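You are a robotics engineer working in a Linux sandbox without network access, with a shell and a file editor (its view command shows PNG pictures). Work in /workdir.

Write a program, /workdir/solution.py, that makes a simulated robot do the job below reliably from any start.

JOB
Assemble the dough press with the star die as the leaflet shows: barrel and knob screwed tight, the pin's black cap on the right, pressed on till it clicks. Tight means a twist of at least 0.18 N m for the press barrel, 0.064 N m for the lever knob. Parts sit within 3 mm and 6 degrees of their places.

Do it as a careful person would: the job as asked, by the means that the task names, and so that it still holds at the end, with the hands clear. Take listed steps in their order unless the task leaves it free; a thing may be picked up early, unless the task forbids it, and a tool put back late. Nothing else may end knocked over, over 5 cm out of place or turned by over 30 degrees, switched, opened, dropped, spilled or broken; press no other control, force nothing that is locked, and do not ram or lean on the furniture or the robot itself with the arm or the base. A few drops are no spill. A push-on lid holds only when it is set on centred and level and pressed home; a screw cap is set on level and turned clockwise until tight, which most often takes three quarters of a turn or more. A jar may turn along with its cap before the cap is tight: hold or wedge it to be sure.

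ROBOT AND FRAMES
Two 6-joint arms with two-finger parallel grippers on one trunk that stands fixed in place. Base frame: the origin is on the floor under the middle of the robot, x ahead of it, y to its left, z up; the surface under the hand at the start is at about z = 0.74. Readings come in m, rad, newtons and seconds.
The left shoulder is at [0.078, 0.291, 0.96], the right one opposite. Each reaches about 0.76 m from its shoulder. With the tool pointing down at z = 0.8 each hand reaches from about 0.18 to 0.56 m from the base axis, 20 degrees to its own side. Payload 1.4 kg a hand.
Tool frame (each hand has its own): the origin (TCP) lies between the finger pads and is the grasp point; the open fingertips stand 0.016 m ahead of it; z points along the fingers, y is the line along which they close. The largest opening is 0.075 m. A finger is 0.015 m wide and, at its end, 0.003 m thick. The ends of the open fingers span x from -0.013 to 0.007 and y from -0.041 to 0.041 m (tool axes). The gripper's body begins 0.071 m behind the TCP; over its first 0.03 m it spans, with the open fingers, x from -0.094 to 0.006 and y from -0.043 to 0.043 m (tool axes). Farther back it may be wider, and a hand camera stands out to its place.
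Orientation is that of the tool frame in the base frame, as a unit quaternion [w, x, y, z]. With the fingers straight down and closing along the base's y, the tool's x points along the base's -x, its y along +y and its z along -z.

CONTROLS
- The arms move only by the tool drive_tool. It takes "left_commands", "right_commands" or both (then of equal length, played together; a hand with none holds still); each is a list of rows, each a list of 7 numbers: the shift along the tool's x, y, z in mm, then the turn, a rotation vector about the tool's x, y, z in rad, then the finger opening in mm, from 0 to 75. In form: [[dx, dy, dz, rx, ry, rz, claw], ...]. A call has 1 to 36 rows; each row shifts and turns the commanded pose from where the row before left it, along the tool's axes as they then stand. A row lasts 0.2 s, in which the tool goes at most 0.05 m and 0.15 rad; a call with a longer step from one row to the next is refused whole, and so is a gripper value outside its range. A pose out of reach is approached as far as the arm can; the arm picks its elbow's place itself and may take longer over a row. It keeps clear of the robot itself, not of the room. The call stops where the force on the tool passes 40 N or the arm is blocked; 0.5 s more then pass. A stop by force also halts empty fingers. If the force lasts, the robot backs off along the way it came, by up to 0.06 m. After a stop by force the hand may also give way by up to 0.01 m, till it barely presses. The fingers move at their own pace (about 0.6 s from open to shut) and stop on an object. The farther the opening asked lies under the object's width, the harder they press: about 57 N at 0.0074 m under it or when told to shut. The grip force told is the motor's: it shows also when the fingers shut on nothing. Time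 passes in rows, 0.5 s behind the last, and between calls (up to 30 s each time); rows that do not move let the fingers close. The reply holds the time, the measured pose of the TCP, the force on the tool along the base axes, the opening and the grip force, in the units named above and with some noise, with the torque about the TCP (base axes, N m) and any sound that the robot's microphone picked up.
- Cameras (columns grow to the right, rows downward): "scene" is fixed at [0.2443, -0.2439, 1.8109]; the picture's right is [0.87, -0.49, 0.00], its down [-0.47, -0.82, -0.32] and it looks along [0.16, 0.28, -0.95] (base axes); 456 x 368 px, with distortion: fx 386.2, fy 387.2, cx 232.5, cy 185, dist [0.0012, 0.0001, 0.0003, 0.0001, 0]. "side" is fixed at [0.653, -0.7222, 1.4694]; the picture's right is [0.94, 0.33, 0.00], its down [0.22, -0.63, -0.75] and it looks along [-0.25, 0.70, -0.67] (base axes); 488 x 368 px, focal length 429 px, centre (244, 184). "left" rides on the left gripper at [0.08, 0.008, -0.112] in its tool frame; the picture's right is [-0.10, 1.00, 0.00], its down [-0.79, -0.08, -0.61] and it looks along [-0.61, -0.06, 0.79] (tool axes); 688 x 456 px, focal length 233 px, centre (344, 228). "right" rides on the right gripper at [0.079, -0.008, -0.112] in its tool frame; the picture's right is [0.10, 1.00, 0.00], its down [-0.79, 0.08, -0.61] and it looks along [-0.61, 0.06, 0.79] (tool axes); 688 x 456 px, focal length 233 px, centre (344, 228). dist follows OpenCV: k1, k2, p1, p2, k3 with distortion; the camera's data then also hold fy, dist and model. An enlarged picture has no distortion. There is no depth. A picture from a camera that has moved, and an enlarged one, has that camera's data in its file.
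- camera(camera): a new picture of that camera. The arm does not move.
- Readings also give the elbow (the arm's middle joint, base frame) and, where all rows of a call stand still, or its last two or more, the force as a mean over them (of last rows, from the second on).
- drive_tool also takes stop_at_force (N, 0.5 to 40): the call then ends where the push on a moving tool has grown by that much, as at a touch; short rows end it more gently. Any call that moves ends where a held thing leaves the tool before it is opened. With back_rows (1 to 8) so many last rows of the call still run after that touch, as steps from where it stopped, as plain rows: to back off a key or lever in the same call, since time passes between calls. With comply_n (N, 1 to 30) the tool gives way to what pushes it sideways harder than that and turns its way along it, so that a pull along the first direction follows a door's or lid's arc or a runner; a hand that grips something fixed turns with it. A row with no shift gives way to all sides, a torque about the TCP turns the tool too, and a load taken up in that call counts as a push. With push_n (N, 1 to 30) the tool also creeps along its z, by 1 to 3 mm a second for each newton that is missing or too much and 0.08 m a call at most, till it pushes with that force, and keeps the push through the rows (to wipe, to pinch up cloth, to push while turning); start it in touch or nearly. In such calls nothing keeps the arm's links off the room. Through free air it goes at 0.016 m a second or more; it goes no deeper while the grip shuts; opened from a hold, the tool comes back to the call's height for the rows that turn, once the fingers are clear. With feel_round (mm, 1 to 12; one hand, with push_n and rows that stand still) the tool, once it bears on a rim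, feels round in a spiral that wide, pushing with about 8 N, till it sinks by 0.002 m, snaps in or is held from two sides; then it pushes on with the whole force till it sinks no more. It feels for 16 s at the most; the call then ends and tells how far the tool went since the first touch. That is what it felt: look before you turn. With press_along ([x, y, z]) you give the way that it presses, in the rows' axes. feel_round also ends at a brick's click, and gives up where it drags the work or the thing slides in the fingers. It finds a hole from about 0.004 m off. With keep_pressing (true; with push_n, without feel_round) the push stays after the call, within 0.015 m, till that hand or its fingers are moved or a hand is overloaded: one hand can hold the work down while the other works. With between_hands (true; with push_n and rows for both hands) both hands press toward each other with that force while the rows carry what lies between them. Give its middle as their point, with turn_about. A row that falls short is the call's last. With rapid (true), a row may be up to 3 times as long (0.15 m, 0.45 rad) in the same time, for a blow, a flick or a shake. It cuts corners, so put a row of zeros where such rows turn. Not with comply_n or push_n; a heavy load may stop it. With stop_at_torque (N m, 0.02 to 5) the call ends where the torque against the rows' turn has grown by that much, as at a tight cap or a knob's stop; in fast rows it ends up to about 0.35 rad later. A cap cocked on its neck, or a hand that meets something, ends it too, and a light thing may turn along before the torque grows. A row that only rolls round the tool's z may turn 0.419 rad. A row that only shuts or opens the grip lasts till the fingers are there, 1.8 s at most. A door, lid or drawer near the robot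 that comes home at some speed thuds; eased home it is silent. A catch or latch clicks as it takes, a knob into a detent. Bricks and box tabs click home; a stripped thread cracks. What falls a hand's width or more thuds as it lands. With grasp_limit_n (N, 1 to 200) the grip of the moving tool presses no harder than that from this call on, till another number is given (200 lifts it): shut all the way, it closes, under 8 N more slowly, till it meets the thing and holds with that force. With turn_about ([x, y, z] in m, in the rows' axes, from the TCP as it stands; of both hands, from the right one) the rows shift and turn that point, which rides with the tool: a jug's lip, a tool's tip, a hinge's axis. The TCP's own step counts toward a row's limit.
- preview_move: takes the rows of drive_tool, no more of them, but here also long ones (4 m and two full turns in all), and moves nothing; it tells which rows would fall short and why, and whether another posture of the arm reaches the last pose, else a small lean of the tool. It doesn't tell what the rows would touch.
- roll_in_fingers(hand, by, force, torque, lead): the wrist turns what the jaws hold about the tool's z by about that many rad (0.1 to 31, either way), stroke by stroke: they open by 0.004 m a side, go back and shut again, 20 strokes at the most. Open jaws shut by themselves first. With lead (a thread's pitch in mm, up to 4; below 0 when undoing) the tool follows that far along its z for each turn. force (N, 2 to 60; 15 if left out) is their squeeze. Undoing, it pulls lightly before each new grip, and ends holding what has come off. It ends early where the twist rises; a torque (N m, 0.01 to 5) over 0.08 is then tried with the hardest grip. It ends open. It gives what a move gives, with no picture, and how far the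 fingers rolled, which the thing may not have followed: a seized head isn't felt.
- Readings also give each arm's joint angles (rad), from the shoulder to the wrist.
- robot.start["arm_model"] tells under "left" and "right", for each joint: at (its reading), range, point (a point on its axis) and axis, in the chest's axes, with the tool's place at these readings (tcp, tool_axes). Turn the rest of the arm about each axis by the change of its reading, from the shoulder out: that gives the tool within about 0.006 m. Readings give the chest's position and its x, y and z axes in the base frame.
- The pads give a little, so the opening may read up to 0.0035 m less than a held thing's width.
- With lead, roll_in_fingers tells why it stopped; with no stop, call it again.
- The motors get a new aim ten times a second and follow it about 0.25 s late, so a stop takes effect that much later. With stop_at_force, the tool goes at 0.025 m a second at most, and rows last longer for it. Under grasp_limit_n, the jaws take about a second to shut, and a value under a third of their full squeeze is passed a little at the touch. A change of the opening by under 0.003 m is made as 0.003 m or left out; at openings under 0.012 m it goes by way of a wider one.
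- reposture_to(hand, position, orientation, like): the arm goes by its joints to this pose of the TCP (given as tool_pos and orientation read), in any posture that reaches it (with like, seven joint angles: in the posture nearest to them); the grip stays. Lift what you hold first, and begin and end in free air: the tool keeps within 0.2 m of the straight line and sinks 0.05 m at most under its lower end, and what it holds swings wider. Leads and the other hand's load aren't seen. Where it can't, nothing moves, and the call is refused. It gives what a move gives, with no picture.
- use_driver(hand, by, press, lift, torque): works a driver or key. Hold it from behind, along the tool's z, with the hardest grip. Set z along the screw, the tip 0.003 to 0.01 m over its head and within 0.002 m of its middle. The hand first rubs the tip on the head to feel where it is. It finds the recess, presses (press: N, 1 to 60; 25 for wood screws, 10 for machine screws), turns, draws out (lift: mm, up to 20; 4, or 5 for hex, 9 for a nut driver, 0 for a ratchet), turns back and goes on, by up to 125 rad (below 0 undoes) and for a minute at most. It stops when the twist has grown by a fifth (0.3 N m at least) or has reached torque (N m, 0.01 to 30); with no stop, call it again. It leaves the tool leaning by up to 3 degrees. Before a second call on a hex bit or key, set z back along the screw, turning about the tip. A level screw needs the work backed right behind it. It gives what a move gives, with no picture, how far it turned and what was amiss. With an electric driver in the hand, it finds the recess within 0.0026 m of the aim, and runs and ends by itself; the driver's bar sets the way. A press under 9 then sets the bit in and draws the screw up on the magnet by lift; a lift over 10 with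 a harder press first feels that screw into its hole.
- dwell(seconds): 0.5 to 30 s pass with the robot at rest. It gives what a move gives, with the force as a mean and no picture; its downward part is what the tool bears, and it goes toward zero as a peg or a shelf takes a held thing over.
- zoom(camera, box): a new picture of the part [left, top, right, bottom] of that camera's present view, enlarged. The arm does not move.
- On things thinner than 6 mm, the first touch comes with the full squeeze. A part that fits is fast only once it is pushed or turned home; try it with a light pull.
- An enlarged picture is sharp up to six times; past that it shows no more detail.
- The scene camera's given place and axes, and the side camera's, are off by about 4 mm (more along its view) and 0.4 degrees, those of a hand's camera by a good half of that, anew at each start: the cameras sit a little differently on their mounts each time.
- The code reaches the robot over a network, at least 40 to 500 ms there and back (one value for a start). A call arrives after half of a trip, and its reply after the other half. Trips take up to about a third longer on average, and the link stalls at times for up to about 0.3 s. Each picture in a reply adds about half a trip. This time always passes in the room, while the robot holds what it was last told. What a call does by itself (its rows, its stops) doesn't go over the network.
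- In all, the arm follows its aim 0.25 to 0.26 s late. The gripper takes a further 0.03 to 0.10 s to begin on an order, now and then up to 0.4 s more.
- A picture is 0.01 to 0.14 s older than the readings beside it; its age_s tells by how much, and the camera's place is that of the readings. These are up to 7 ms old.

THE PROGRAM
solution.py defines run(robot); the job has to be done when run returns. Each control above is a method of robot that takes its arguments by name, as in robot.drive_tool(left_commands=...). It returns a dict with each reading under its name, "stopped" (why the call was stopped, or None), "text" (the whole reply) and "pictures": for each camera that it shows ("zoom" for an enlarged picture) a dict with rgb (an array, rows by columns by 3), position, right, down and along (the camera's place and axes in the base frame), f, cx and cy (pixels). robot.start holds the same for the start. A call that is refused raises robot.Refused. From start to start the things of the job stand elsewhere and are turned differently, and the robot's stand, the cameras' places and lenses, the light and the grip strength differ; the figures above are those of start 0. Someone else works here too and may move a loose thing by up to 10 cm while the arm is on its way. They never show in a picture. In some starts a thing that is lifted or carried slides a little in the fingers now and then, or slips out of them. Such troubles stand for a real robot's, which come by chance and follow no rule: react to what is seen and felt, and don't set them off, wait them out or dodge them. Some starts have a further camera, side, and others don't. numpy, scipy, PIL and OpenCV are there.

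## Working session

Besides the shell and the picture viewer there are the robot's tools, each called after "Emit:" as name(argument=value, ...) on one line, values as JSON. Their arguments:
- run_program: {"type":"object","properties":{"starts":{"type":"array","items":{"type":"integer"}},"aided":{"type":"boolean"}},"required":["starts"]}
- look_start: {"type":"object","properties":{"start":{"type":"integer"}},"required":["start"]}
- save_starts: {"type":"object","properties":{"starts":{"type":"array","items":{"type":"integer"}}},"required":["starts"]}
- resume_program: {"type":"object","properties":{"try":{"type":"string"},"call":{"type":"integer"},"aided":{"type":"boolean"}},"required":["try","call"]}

Start 0 reads:
time_s: 0.0
left_tool_pos: [0.2913, 0.1618, 0.9968]
left_orientation: [0.003, 0.003, 1.0, -0.005]
left_force: [0.0, -0.7, -0.1]
left_torque: [0.04, 0.02, -0.02]
left_finger_gap: 0.075
left_grasp_force: 0.1
left_joint angles: [0.463, 0.129, 0.0, 1.62, 1.382, 1.564, 0.457]
left_elbow: [0.108, 0.2762, 1.2219]
right_tool_pos: [0.2773, -0.4434, 0.9935]
right_orientation: [0.002, 0.002, 1.0, -0.007]
right_force: [0.2, -0.1, -0.6]
right_torque: [-0.03, -0.03, 0.01]
right_finger_gap: 0.075
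right_grasp_force: 0.0
right_joint angles: [-0.497, 0.091, 0.0, 1.676, 1.367, 1.581, -0.494]
right_elbow: [0.099, -0.3211, 1.2229]
chest position: [0.0001, -0.0, 0.96]
chest axes: [[1.0, 0.0, 0.0], [0.0, 1.0, 0.0], [0.0, 0.0, 1.0]]
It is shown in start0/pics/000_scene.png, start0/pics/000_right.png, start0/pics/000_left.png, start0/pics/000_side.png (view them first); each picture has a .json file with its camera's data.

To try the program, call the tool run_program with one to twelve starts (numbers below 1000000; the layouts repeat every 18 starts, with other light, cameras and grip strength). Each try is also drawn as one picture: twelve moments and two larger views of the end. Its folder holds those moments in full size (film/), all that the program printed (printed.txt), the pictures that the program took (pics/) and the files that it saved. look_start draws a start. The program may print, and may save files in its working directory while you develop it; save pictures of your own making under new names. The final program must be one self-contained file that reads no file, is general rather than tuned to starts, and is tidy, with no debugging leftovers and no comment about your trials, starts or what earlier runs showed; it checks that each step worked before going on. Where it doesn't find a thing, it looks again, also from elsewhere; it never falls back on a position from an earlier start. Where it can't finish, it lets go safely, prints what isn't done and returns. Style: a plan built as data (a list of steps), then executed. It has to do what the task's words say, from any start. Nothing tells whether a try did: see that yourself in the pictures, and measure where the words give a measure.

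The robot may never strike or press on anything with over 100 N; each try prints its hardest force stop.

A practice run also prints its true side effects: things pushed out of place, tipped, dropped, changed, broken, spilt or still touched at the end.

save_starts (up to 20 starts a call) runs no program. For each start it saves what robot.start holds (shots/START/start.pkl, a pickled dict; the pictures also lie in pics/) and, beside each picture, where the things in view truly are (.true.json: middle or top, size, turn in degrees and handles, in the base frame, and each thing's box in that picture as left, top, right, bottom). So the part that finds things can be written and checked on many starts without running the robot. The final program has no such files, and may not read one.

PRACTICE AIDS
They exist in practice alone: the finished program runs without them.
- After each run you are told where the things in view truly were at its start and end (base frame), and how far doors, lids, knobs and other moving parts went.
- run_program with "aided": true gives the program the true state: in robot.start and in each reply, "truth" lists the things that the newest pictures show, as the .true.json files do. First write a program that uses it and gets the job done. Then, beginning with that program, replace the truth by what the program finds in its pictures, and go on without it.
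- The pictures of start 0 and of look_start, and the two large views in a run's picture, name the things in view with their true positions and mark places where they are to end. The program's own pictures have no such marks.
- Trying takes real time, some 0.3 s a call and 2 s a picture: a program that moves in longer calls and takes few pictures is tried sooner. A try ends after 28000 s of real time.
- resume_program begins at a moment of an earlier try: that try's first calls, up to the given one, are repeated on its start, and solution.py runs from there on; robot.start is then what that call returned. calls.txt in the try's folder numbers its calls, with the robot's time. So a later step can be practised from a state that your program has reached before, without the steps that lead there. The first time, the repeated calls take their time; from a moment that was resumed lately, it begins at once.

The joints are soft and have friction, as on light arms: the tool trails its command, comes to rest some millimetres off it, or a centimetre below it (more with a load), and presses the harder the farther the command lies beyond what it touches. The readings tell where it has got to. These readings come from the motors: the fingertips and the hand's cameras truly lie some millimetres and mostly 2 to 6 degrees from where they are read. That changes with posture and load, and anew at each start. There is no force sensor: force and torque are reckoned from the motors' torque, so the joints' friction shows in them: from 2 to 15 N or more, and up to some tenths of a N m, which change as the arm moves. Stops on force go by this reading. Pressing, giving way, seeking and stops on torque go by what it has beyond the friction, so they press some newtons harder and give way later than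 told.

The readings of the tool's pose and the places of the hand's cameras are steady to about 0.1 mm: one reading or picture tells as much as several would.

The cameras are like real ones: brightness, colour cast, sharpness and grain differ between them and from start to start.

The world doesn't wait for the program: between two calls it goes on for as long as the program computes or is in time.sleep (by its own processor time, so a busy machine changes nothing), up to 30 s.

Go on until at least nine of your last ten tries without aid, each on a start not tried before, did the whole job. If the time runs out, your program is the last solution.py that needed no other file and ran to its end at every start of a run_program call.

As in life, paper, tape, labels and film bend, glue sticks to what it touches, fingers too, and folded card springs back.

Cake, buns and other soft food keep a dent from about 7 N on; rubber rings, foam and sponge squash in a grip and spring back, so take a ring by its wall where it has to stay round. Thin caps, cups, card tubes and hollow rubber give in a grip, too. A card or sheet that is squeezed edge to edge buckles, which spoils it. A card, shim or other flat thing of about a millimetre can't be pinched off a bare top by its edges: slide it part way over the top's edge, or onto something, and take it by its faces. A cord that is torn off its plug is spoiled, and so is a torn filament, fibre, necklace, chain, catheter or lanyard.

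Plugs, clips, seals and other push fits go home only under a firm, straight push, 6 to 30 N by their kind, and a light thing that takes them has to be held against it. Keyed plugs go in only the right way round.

```bash
cd /workdir && ls -laR . | head -50 && for f in start0/pics/*.json; do echo $f; cat $f; echo; done; nproc; free -g; python3 -V
```

```text
.:
total 16
drwxr-xr-x  4 agent agent 4096 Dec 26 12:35 .
drwxr-xr-x 22 root  root  4096 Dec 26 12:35 ..
drwxr-xr-x  2 agent agent 4096 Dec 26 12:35 pics
drwxr-xr-x  3 agent agent 4096 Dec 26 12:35 start0

./pics:
total 8
drwxr-xr-x 2 agent agent 4096 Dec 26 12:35 .
drwxr-xr-x 4 agent agent 4096 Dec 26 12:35 ..

./start0:
total 12
drwxr-xr-x 3 agent agent 4096 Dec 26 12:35 .
drwxr-xr-x 4 agent agent 4096 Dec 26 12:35 ..
drwxr-xr-x 2 agent agent 4096 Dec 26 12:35 pics

./start0/pics:
total 1368
drwxr-xr-x 2 agent agent   4096 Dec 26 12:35 .
drwxr-xr-x 3 agent agent   4096 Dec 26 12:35 ..
-rw-r--r-- 1 agent agent    200 Jan  1  1970 000_left.json
-rw-r--r-- 1 agent agent 405358 Jan  1  1970 000_left.png
-rw-r--r-- 1 agent agent    198 Jan  1  1970 000_right.json
-rw-r--r-- 1 agent agent 430342 Jan  1  1970 000_right.png
-rw-r--r-- 1 agent agent    275 Jan  1  1970 000_scene.json
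-rw-r--r-- 1 agent agent 230351 Jan  1  1970 000_scene.png
-rw-r--r-- 1 agent agent    197 Jan  1  1970 000_side.json
-rw-r--r-- 1 agent agent 301040 Jan  1  1970 000_side.png
start0/pics/000_left.json
{"position": [0.2107, 0.1705, 1.1088], "right": [0.1042, 0.9946, -0.0099], "down": [0.7828, -0.0758, 0.6176], "along": [0.6134, -0.0721, -0.7865], "f": 233.0, "cx": 344.0, "cy": 228.0, "age_s": 0.026}
start0/pics/000_right.json
{"position": [0.197, -0.4492, 1.1056], "right": [-0.0928, 0.9956, -0.0133], "down": [0.785, 0.0814, 0.6141], "along": [0.6125, 0.0465, -0.7891], "f": 233.0, "cx": 344.0, "cy": 228.0, "age_s": 0.043}
start0/pics/000_scene.json
{"position": [0.2443, -0.2439, 1.8109], "right": [0.8708, -0.4916, 0.0], "down": [-0.4658, -0.825, -0.3199], "along": [0.1573, 0.2786, -0.9474], "f": 386.2, "cx": 232.5, "cy": 185.0, "fy": 387.2, "dist": [0.0012, 0.0001, 0.0003, 0.0001, 0], "model": "radial", "age_s": 0.116}
start0/pics/000_side.json
{"position": [0.653, -0.7222, 1.4694], "right": [0.9438, 0.3304, 0.0], "down": [0.2198, -0.6277, -0.7468], "along": [-0.2468, 0.7048, -0.6651], "f": 429.2, "cx": 244.0, "cy": 184.0, "age_s": 0.077}
2
               total        used        free      shared  buff/cache   available
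Mem:               3           0           3           0           0           3
Swap:              0           0           0
Python 3.13.15
```

View /workdir/start0/pics/000_scene.png

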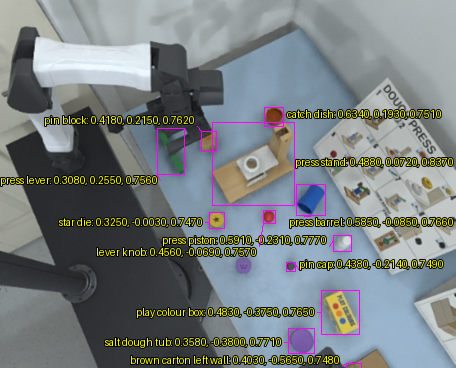

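View /workdir/start0/pics/000_right.png

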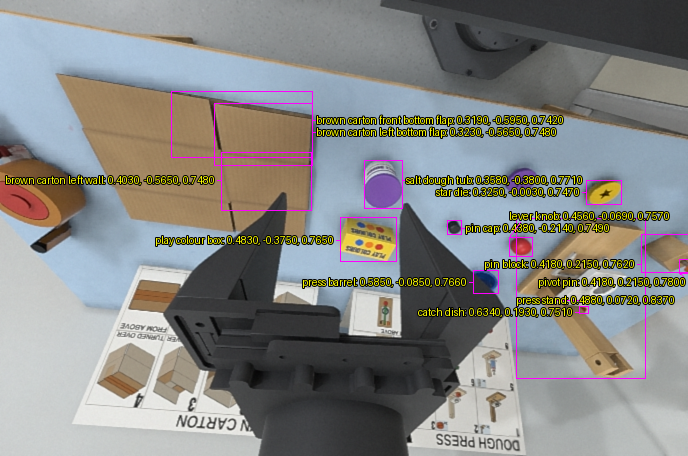

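View /workdir/start0/pics/000_left.png

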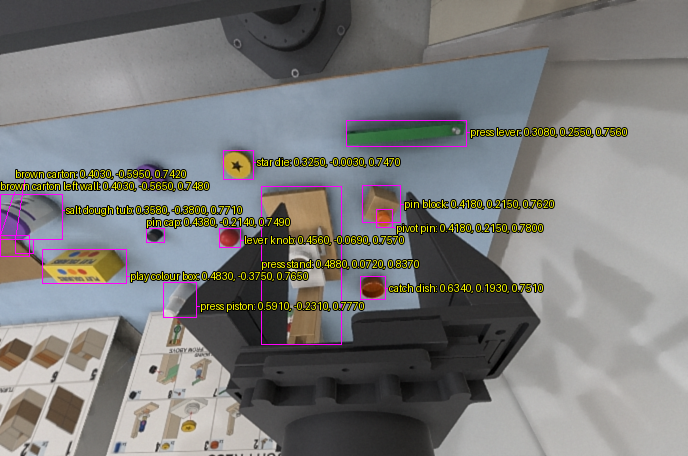

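View /workdir/start0/pics/000_side.png

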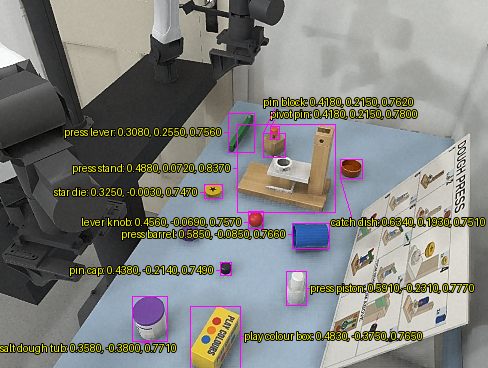

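Emit:
save_starts(starts=[0,1,2,3,4,5,6,7,8,9,10,11,12,13,14,15,16,17])

```text
shots/0: start.pkl, pics/000_scene.true.json, pics/000_right.true.json, pics/000_left.true.json, pics/000_side.true.json
shots/1: start.pkl, pics/000_scene.true.json, pics/000_right.true.json, pics/000_left.true.json, pics/000_side.true.json
shots/2: start.pkl, pics/000_scene.true.json, pics/000_right.true.json, pics/000_left.true.json, pics/000_side.true.json
shots/3: start.pkl, pics/000_scene.true.json, pics/000_right.true.json, pics/000_left.true.json, pics/000_side.true.json
shots/4: start.pkl, 
shots/5: start.pkl, pics/000_scene.true.json, pics/000_right.true.json, pics/000_left.true.json, pics/000_side.true.json
shots/6: start.pkl, pics/000_scene.true.json, pics/000_right.true.json, pics/000_left.true.json, pics/000_side.true.json
shots/7: start.pkl, pics/000_scene.true.json, pics/000_right.true.json, pics/000_left.true.json, pics/000_side.true.json
shots/8: start.pkl, pics/000_scene.true.json, pics/000_right.true.json, pics/000_left.true.json, pics/000_side.true.json
shots/9: start.pkl, pics/000_scene.true.json, pics/000_right.true.json, pics/000_left.true.json, pics/000_side.true.json
shots/10: start.pkl, pics/000_scene.true.json, pics/000_right.true.json, pics/000_left.true.json, pics/000_side.true.json
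shots/11: start.pkl, pics/000_scene.true.json, pics/000_right.true.json, pics/000_left.true.json, pics/000_side.true.json
shots/12: start.pkl, pics/000_scene.true.json, pics/000_right.true.json, pics/000_left.true.json, pics/000_side.true.json
shots/13: start.pkl, 
shots/14: start.pkl, 
shots/15: start.pkl, pics/000_scene.true.json, pics/000_right.true.json, pics/000_left.true.json, pics/000_side.true.json
shots/16: start.pkl, pics/000_scene.true.json, pics/000_right.true.json, pics/000_left.true.json, pics/000_side.true.json
shots/17: start.pkl, pics/000_scene.true.json, pics/000_right.true.json, pics/000_left.true.json, pics/000_side.true.json
```

```bash
cd /workdir && cat > solution.py <<'EOF'
import numpy as np
from PIL import Image
def run(robot):
    print({k:(v if k not in('pictures',) else list(v)) for k,v in robot.start.items()})
    n=0
    for cam,box in [('scene',[310,70,456,300]),('scene',[320,80,420,180]),('scene',[340,140,440,240]),('scene',[356,200,456,300]),('side',[320,130,488,368]),('side',[370,150,470,250]),('side',[350,210,450,310]),('side',[330,268,430,368]),('side',[220,100,370,250]),('side',[190,170,340,320]),('scene',[150,100,320,230]),('scene',[200,170,370,300])]:
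        r=robot.zoom(camera=cam,box=box)
        print(r['text'])
        print(r['pictures']['zoom']['rgb'].shape)
EOF
```

```text
(no output)
```

Emit:
run_program(starts=[0], aided=true)

```text
start 0: the program ran to its end; ended at 5 s after 12 calls; force stops 0; side effects: none; picture: runs/002_start0/film.png
truly, at the start (base frame, m): press stand middle [0.488, 0.072, 0.837], turned -90.0 degrees; catch dish middle [0.634, 0.193, 0.751], turned 121.0 degrees; star die middle [0.325, -0.003, 0.747], turned 147.0 degrees; press piston middle [0.591, -0.231, 0.777], turned -70.0 degrees; press lever middle [0.308, 0.255, 0.756], turned 178.0 degrees; pivot pin middle [0.418, 0.215, 0.78], turned 63.0 degrees; press barrel middle [0.585, -0.085, 0.766], turned 24.0 degrees; pin cap middle [0.438, -0.214, 0.749], turned -80.0 degrees; lever knob middle [0.456, -0.069, 0.757], turned 126.0 degrees; salt dough tub middle [0.358, -0.38, 0.771], turned -78.0 degrees; pin block middle [0.418, 0.215, 0.762], turned -117.0 degrees; brown carton left bottom flap middle [0.323, -0.565, 0.748], turned to 0.0 degrees (shut 90.0, open 0.0); brown carton front bottom flap middle [0.319, -0.595, 0.742], turned to 0.0 degrees (shut 90.0, open 0.0); brown carton left wall middle [0.403, -0.565, 0.748], turned to 2.0 degrees (shut 90.0, open 0.0); play colour box middle [0.483, -0.375, 0.765], turned -97.0 degrees; brown carton middle [0.403, -0.595, 0.742], turned -90.0 degrees
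truly, at the end (base frame, m): press stand middle [0.488, 0.072, 0.837], turned -90.0 degrees; catch dish middle [0.634, 0.193, 0.751], turned 121.0 degrees; star die middle [0.325, -0.003, 0.747], turned 147.0 degrees; press piston middle [0.591, -0.231, 0.777], turned -70.0 degrees; press lever middle [0.308, 0.255, 0.756], turned 178.0 degrees; pivot pin middle [0.418, 0.215, 0.78], turned 63.0 degrees; press barrel middle [0.585, -0.085, 0.766], turned 24.0 degrees; pin cap middle [0.438, -0.214, 0.749], turned -80.0 degrees; lever knob middle [0.456, -0.069, 0.757], turned 126.0 degrees; salt dough tub middle [0.358, -0.38, 0.771], turned -78.0 degrees; pin block middle [0.418, 0.215, 0.762], turned -117.0 degrees; brown carton left bottom flap middle [0.323, -0.565, 0.748], turned to 0.0 degrees (shut 90.0, open 0.0); brown carton front bottom flap middle [0.319, -0.595, 0.742], turned to 0.0 degrees (shut 90.0, open 0.0); brown carton left wall middle [0.403, -0.565, 0.748], turned to 2.0 degrees (shut 90.0, open 0.0); play colour box middle [0.483, -0.375, 0.765], turned -97.0 degrees; brown carton middle [0.403, -0.595, 0.742], turned -90.0 degrees
truly, parts that move: brown carton left bottom flap turns from 90 (shut) to 0 (open) degrees: 0 at the start, 0 to 0 on the way, 0 at the end; brown carton front bottom flap turns from 90 (shut) to 0 (open) degrees: 0 at the start, 0 to 0 on the way, 0 at the end; brown carton left wall turns from 90 (shut) to 0 (open) degrees: 2 at the start, 2 to 2 on the way, 2 at the end
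'tilt': 0, 'foot_top_z': [0.74, 0.79]}, {'name': 'brown carton', 'centre': [0.403, -0.595, 0.742], 'size': [0.2, 0.096, 0.004], 'yaw': -90.0, 'tilt': 0, 'foot_top_z': [0.74, 0.743]}], 'pictures': ['scene', 'right', 'left', 'side'], 'arm_model': {'left': {'at': [0.46181, 0.1295, 0.0, 1.62001, 1.38265, 1.56294, 0.45658], 'range': [[-2.58309, 3.01942], [-1.53589, 2.05949], [0.0, 0.0], [0.03491, 3.05433], [-1.53589, 1.53589], [0.03491, 3.10669], [-2.05949, 2.05949]], 'point': [[0.06, 0.3, -0.0409], [0.0779, 0.2911, 0.0], [0.0779, 0.2911, 0.0], [0.1084, 0.2759, 0.2618], [0.3338, 0.1637, 0.2772], [0.3698, 0.1458, 0.2036], [0.3346, 0.163, 0.168]], 'axis': [[0.0, 0.0, -1.0], [0.4456, 0.8952, 0.0], [0.0, 0.0, 0.0], [0.4456, 0.8952, 0.0], [0.4456, 0.8952, 0.0], [0.8952, -0.4456, 0.0093], [-0.0049, 0.0111, 0.9999]], 'slides': [False, False, False, False, False, False, False], 'tcp': [0.2913, 0.1618, 0.0367], 'tool_axes': [[-1.0, 0.0052, -0.0049], [0.0053, 0.9999, -0.0111], [0.0049, -0.0111, -0.9999]]}, 'right': {'at': [-0.4969, 0.09076, 0.0, 1.67604, 1.36589, 1.58109, -0.49358], 'range': [[-2.58309, 3.01942], [-1.53589, 2.05949], [0.0, 0.0], [0.03491, 3.05433], [-1.53589, 1.53589], [0.03491, 3.10669], [-2.05949, 2.05949]], 'point': [[0.06, -0.3, -0.0409], [0.0776, -0.3095, 0.0], [0.0776, -0.3095, 0.0], [0.0986, -0.3209, 0.2629], [0.3202, -0.441, 0.274], [0.3554, -0.4602, 0.2004], [0.3208, -0.4418, 0.1647]], 'axis': [[0.0, 0.0, 1.0], [0.4767, 0.8791, 0.0], [0.0, 0.0, 0.0], [0.4767, 0.8791, 0.0], [0.4767, 0.8791, 0.0], [-0.879, 0.4767, -0.0089], [0.0029, -0.0133, -0.9999]], 'slides': [False, False, False, False, False, False, False], 'tcp': [0.2772, -0.4435, 0.0336], 'tool_axes': [[-1.0, 0.0033, -0.0029], [0.0033, 0.9999, -0.0133], [0.0029, -0.0133, -0.9999]]}}}
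1.62 times; it has an f, cx and cy of its own
(373, 456, 3)
3.73 times; it has an f, cx and cy of its own
(373, 456, 3)
3.74 times; it has an f, cx and cy of its own
(373, 456, 3)
3.74 times; it has an f, cx and cy of its own
(373, 456, 3)
1.55 times; it has an f, cx and cy of its own
(368, 488, 3)
3.68 times; it has an f, cx and cy of its own
(368, 488, 3)
3.68 times; it has an f, cx and cy of its own
(368, 488, 3)
3.68 times; it has an f, cx and cy of its own
(368, 488, 3)
2.45 times; it has an f, cx and cy of its own
(368, 488, 3)
2.45 times; it has an f, cx and cy of its own
(368, 488, 3)
2.68 times; it has an f, cx and cy of its own
(373, 456, 3)
2.68 times; it has an f, cx and cy of its own
(373, 456, 3)
```

```bash
cd /workdir && ls -R runs | head -80; head -c 6000 runs/002_start0/printed.txt; echo; cat shots/0/pics/000_scene.true.json; ls shots/4 shots/4/*
```

```text
runs:
002_start0

runs/002_start0:
calls.txt
film
film.png
pics
printed.txt
solution.py

runs/002_start0/film:
00_0s.png
01_0s.png
02_0s.png
03_0s.png
04_0s.png
05_0s.png
06_5s.png
07_5s.png
08_5s.png
09_5s.png
10_5s.png
11_5s.png

runs/002_start0/pics:
000_left.json
000_left.png
000_right.json
000_right.png
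000_scene.json
000_scene.png
000_side.json
000_side.png
001_zoom.json
001_zoom.png
002_zoom.json
002_zoom.png
003_zoom.json
003_zoom.png
004_zoom.json
004_zoom.png
005_zoom.json
005_zoom.png
006_zoom.json
006_zoom.png
007_zoom.json
007_zoom.png
008_zoom.json
008_zoom.png
009_zoom.json
009_zoom.png
010_zoom.json
010_zoom.png
011_zoom.json
011_zoom.png
012_zoom.json
012_zoom.png
{'stopped': None, 'text': 'time_s: 0.0\nleft_tool_pos: [0.2913, 0.1618, 0.9968]\nleft_orientation: [0.003, 0.003, 1.0, -0.005]\nleft_force: [0.0, -0.7, -0.1]\nleft_torque: [0.04, 0.02, -0.02]\nleft_finger_gap: 0.075\nleft_grasp_force: 0.1\nleft_joint angles: [0.463, 0.129, 0.0, 1.62, 1.382, 1.564, 0.457]\nleft_elbow: [0.108, 0.2762, 1.2219]\nright_tool_pos: [0.2773, -0.4434, 0.9935]\nright_orientation: [0.002, 0.002, 1.0, -0.007]\nright_force: [0.2, -0.1, -0.6]\nright_torque: [-0.03, -0.03, 0.01]\nright_finger_gap: 0.075\nright_grasp_force: 0.0\nright_joint angles: [-0.497, 0.091, 0.0, 1.676, 1.367, 1.581, -0.494]\nright_elbow: [0.099, -0.3211, 1.2229]\nchest position: [0.0001, -0.0, 0.96]\nchest axes: [[1.0, 0.0, 0.0], [0.0, 1.0, 0.0], [0.0, 0.0, 1.0]]', 'time_s': 0.0, 'left_tool_pos': [0.2913, 0.1618, 0.9968], 'left_orientation': [0.003, 0.003, 1.0, -0.005], 'left_force': [0.0, -0.7, -0.1], 'left_torque': [0.04, 0.02, -0.02], 'left_finger_gap': 0.075, 'left_grasp_force': 0.1, 'left_joint angles': [0.463, 0.129, 0.0, 1.62, 1.382, 1.564, 0.457], 'left_elbow': [0.108, 0.2762, 1.2219], 'right_tool_pos': [0.2773, -0.4434, 0.9935], 'right_orientation': [0.002, 0.002, 1.0, -0.007], 'right_force': [0.2, -0.1, -0.6], 'right_torque': [-0.03, -0.03, 0.01], 'right_finger_gap': 0.075, 'right_grasp_force': 0.0, 'right_joint angles': [-0.497, 0.091, 0.0, 1.676, 1.367, 1.581, -0.494], 'right_elbow': [0.099, -0.3211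, 1.2229], 'chest position': [0.0001, -0.0, 0.96], 'chest axes': [[1.0, 0.0, 0.0], [0.0, 1.0, 0.0], [0.0, 0.0, 1.0]], 'truth': [{'name': 'press stand', 'centre': [0.488, 0.072, 0.837], 'size': [0.11, 0.215, 0.194], 'yaw': -90.0, 'tilt': 0, 'foot_top_z': [0.74, 0.934]}, {'name': 'catch dish', 'centre': [0.634, 0.193, 0.751], 'size': [0.054, 0.054, 0.022], 'yaw': 121.0, 'tilt': 0, 'foot_top_z': [0.74, 0.762]}, {'name': 'star die', 'centre': [0.325, -0.003, 0.747], 'size': [0.043, 0.043, 0.015], 'yaw': 147.0, 'tilt': 0, 'foot_top_z': [0.74, 0.755]}, {'name': 'press piston', 'centre': [0.591, -0.231, 0.777], 'size': [0.035, 0.035, 0.075], 'yaw': -70.0, 'tilt': 0, 'foot_top_z': [0.74, 0.815]}, {'name': 'press lever', 'centre': [0.308, 0.255, 0.756], 'size': [0.016, 0.168, 0.033], 'yaw': 178.0, 'tilt': 0, 'foot_top_z': [0.74, 0.773]}, {'name': 'pivot pin', 'centre': [0.418, 0.215, 0.78], 'size': [0.022, 0.022, 0.07], 'yaw': 63.0, 'tilt': 180, 'foot_top_z': [0.745, 0.815]}, {'name': 'press barrel', 'centre': [0.585, -0.085, 0.766], 'size': [0.054, 0.054, 0.07], 'yaw': 24.0, 'tilt': 93, 'foot_top_z': [0.738, 0.795]}, {'name': 'pin cap', 'centre': [0.438, -0.214, 0.749], 'size': [0.022, 0.022, 0.018], 'yaw': -80.0, 'tilt': 0, 'foot_top_z': [0.74, 0.758]}, {'name': 'lever knob', 'centre': [0.456, -0.069, 0.757], 'size': [0.034, 0.034, 0.034], 'yaw': 126.0, 'tilt': 0, 'foot_top_z': [0.74, 0.774]}, {'name': 'salt dough tub', 'centre': [0.358, -0.38, 0.771], 'size': [0.056, 0.056, 0.063], 'yaw': -78.0, 'tilt': 0, 'foot_top_z': [0.74, 0.803]}, {'name': 'pin block', 'centre': [0.418, 0.215, 0.762], 'size': [0.044, 0.044, 0.045], 'yaw': -117.0, 'tilt': 0, 'foot_top_z': [0.74, 0.785]}, {'name': 'brown carton left bottom flap', 'centre': [0.323, -0.565, 0.748], 'handles': [[0.296, -0.587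, 0.749]], 'moves': 'turns', 'axis': [0.0, -1.0, 0.03], 'pivot': [0.359, -0.565, 0.748], 'now': 0.0, 'shut_open': [90.0, 0.0]}, {'name': 'brown carton front bottom flap', 'centre': [0.319, -0.595, 0.742], 'handles': [[0.292, -0.563, 0.742]], 'moves': 'turns', 'axis': [0.0, 1.0, 0.0], 'pivot': [0.355, -0.595, 0.742], 'now': 0.0, 'shut_open': [90.0, 0.0]}, {'name': 'brown carton left wall', 'centre': [0.403, -0.565, 0.748], 'moves': 'turns', 'axis': [-1.0, 0.0, 0.0], 'pivot': [0.403, -0.635, 0.749], 'now': 2.0, 'shut_open': [90.0, 0.0]}, {'name': 'play colour box', 'centre': [0.483, -0.375, 0.765], 'size': [0.095, 0.045, 0.05], 'yaw': -97.0, 'tilt': 0, 'foot_top_z': [0.74, 0.79]}, {'name': 'brown carton', 'centre': [0.403, -0.595, 0.742], 'size': [0.2, 0.096, 0.004], 'yaw': -90.0, 'tilt': 0, 'foot_top_z': [0.74, 0.743]}], 'pictures': ['scene', 'right', 'left', 'side'], 'arm_model': {'left': {'at': [0.46181, 0.1295, 0.0, 1.62001, 1.38265, 1.56294, 0.45658], 'range': [[-2.58309, 3.01942], [-1.53589, 2.05949], [0.0, 0.0], [0.03491, 3.05433], [-1.53589, 1.53589], [0.03491, 3.10669], [-2.05949, 2.05949]], 'point': [[0.06, 0.3, -0.0409], [0.0779, 0.2911, 0.0], [0.0779, 0.2911, 0.0], [0.1084, 0.2759, 0.2618], [0.3338, 0.1637, 0.2772], [0.3698, 0.1458, 0.2036], [0.3346, 0.163, 0.168]], 'axis': [[0.0, 0.0, -1.0], [0.4456, 0.8952, 0.0], [0.0, 0.0, 0.0], [0.4456, 0.8952, 0.0], [0.4456, 0.8952, 0.0], [0.8952, -0.4456, 0.0093], [-0.0049, 0.0111, 0.9999]], 'slides': [False, False, False, False, False, False, False], 'tcp': [0.2913, 0.1618, 0.0367], 'tool_axes': [[-1.0, 0.0052, -0.0049], [0.0053, 0.9999, -0.0111], [0.0049, -0.0111, -0.9999]]}, 'right': {'at': [-0.4969, 0.09076, 0.0, 1.67604, 1.36589, 1.58109, -0.49358], 'range': [[-2.58309, 3.01942], [-1.53589, 2.05949], [0.0, 0.0], [0.03491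, 3.05433], [-1.53589, 1.53589], [0.03491, 3.10669], [-2.05949, 2.05949]], 'point': [[0.06, -0.3, -0.0409], [0.0776, -0.3095, 0.0], [0.0776, -0.3095, 0.0], [0.0986, -0.3209, 0.2629], [0.3202, -0.441, 0.274], [0.3554, -0.4602, 0.2004], [0.3208, -0.4418, 0.1647]], 'axis': [[0.0, 0.0, 1.0], [0.4767, 0.8791, 0.0], [0.0, 0.0, 0.0], [0.4767, 0.8791, 0.0], [0.4767, 0.8791, 0.0], [-0.879, 0.4767, -0.0089], [0.0029, -0.0133, -0.9999]], 'slides': [False, False, False, False, False, False, False], 'tcp': [0.2772, -0.4435, 0.0336], 'tool_axes': [[-1.0, 0.0033, -0.0029], [0.0033, 0.9999, -0.0133], [0.0029, -0.0133, -0.9999]]}}}
1.62 times; it has an f, cx and cy of its own
(373, 456, 3)
3.73 times; it has an f, cx and cy of its own
(373, 456, 3)
3.74 times; it has an f, cx and cy of its own
(373, 456, 3)
3.74 times; it has an f, cx and cy of its own
(373, 456, 3)
1.55 times; it has an f, cx and cy of its own
(368, 488, 3)
3.68 times; it has an f, cx and cy of its own
(3
{"time_s": 0.0, "things": [{"name": "press stand", "centre": [0.488, 0.072, 0.837], "size": [0.11, 0.215, 0.194], "yaw": -90.0, "tilt": 0, "foot_top_z": [0.74, 0.934], "box": [212, 122, 294, 205]}, {"name": "catch dish", "centre": [0.634, 0.193, 0.751], "size": [0.054, 0.054, 0.022], "yaw": 121.0, "tilt": 0, "foot_top_z": [0.74, 0.762], "box": [264, 107, 283, 126]}, {"name": "star die", "centre": [0.325, -0.003, 0.747], "size": [0.043, 0.043, 0.015], "yaw": 147.0, "tilt": 0, "foot_top_z": [0.74, 0.755], "box": [209, 212, 224, 228]}, {"name": "press piston", "centre": [0.591, -0.231, 0.777], "size": [0.035, 0.035, 0.075], "yaw": -70.0, "tilt": 0, "foot_top_z": [0.74, 0.815], "box": [333, 235, 351, 251]}, {"name": "press lever", "centre": [0.308, 0.255, 0.756], "size": [0.016, 0.168, 0.033], "yaw": 178.0, "tilt": 0, "foot_top_z":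 [0.74, 0.773], "box": [157, 128, 184, 174]}, {"name": "pivot pin", "centre": [0.418, 0.215, 0.78], "size": [0.022, 0.022, 0.07], "yaw": 63.0, "tilt": 180, "foot_top_z": [0.745, 0.815]}, {"name": "press barrel", "centre": [0.585, -0.085, 0.766], "size": [0.054, 0.054, 0.07], "yaw": 24.0, "tilt": 93, "foot_top_z": [0.738, 0.795], "box": [296, 184, 325, 215]}, {"name": "pin cap", "centre": [0.438, -0.214, 0.749], "size": [0.022, 0.022, 0.018], "yaw": -80.0, "tilt": 0, "foot_top_z": [0.74, 0.758], "box": [286, 262, 295, 271]}, {"name": "lever knob", "centre": [0.456, -0.069, 0.757], "size": [0.034, 0.034, 0.034], "yaw": 126.0, "tilt": 0, "foot_top_z": [0.74, 0.774], "box": [263, 210, 275, 223]}, {"name": "salt dough tub", "centre": [0.358, -0.38, 0.771], "size": [0.056, 0.056, 0.063], "yaw": -78.0, "tilt": 0, "foot_top_z": [0.74, 0.803], "box": [288, 328, 314, 353]}, {"name": "pin block", "centre": [0.418, 0.215, 0.762], "size": [0.044, 0.044, 0.045], "yaw": -117.0, "tilt": 0, "foot_top_z": [0.74, 0.785], "box": [201, 131, 216, 151]}, {"name": "brown carton left bottom flap", "centre": [0.323, -0.565, 0.748], "handles": [[0.296, -0.587, 0.749]], "moves": "turns", "axis": [0.0, -1.0, 0.03], "pivot": [0.359, -0.565, 0.748], "now": 0.0, "shut_open": [90.0, 0.0]}, {"name": "brown carton front bottom flap", "centre": [0.319, -0.595, 0.742], "handles": [[0.292, -0.563, 0.742]], "moves": "turns", "axis": [0.0, 1.0, 0.0], "pivot": [0.355, -0.595, 0.742], "now": 0.0, "shut_open": [90.0, 0.0]}, {"name": "brown carton left wall", "centre": [0.403, -0.565, 0.748], "moves": "turns", "axis": [-1.0, 0.0, 0.0], "pivot": [0.403, -0.635, 0.749], "now": 2.0, "shut_open": [90.0, 0.0], "box": [346, 363, 361, 376]}, {"name": "play colour box", "centre": [0.483, -0.375, 0.765], "size": [0.095, 0.045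, 0.05], "yaw": -97.0, "tilt": 0, "foot_top_z": [0.74, 0.79], "box": [321, 290, 359, 334]}, {"name": "brown carton", "centre": [0.403, -0.595, 0.742], "size": [0.2, 0.096, 0.004], "yaw": -90.0, "tilt": 0, "foot_top_z": [0.74, 0.743]}]}shots/4/start.pkl

shots/4:
pics
start.pkl

shots/4/pics:
000_left.json
000_left.png
000_right.json
000_right.png
000_scene.json
000_scene.png
000_side.json
000_side.png
```

```bash
cd /workdir && mkdir -p tools view && cat > tools/mont.py <<'EOF'
import sys
from PIL import Image, ImageDraw
# usage: mont.py out cols scale files...
out=sys.argv[1]; cols=int(sys.argv[2]); sc=float(sys.argv[3]); fs=sys.argv[4:]
ims=[Image.open(f).convert('RGB') for f in fs]
ims=[i.resize((int(i.width*sc),int(i.height*sc)),Image.LANCZOS) for i in ims]
w=max(i.width for i in ims); h=max(i.height for i in ims)
rows=(len(ims)+cols-1)//cols
M=Image.new('RGB',(w*cols,h*rows))
for k,i in enumerate(ims):
    d=ImageDraw.Draw(i); t='/'.join(fs[k].split('/')[-3:]).replace('/pics','').replace('.png','')
    d.rectangle([0,0,6*len(t)+4,11],fill=(0,0,0)); d.text((2,0),t,fill=(255,255,0))
    M.paste(i,((k%cols)*w,(k//cols)*h))
M.save(out)
EOF
python3 tools/mont.py view/a.png 2 1.6 runs/002_start0/pics/00{2,3,4,6}_zoom.png; python3 tools/mont.py view/b.png 2 1.6 runs/002_start0/pics/0{07,08,09,10}_zoom.png
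```

```text
(no output)
```

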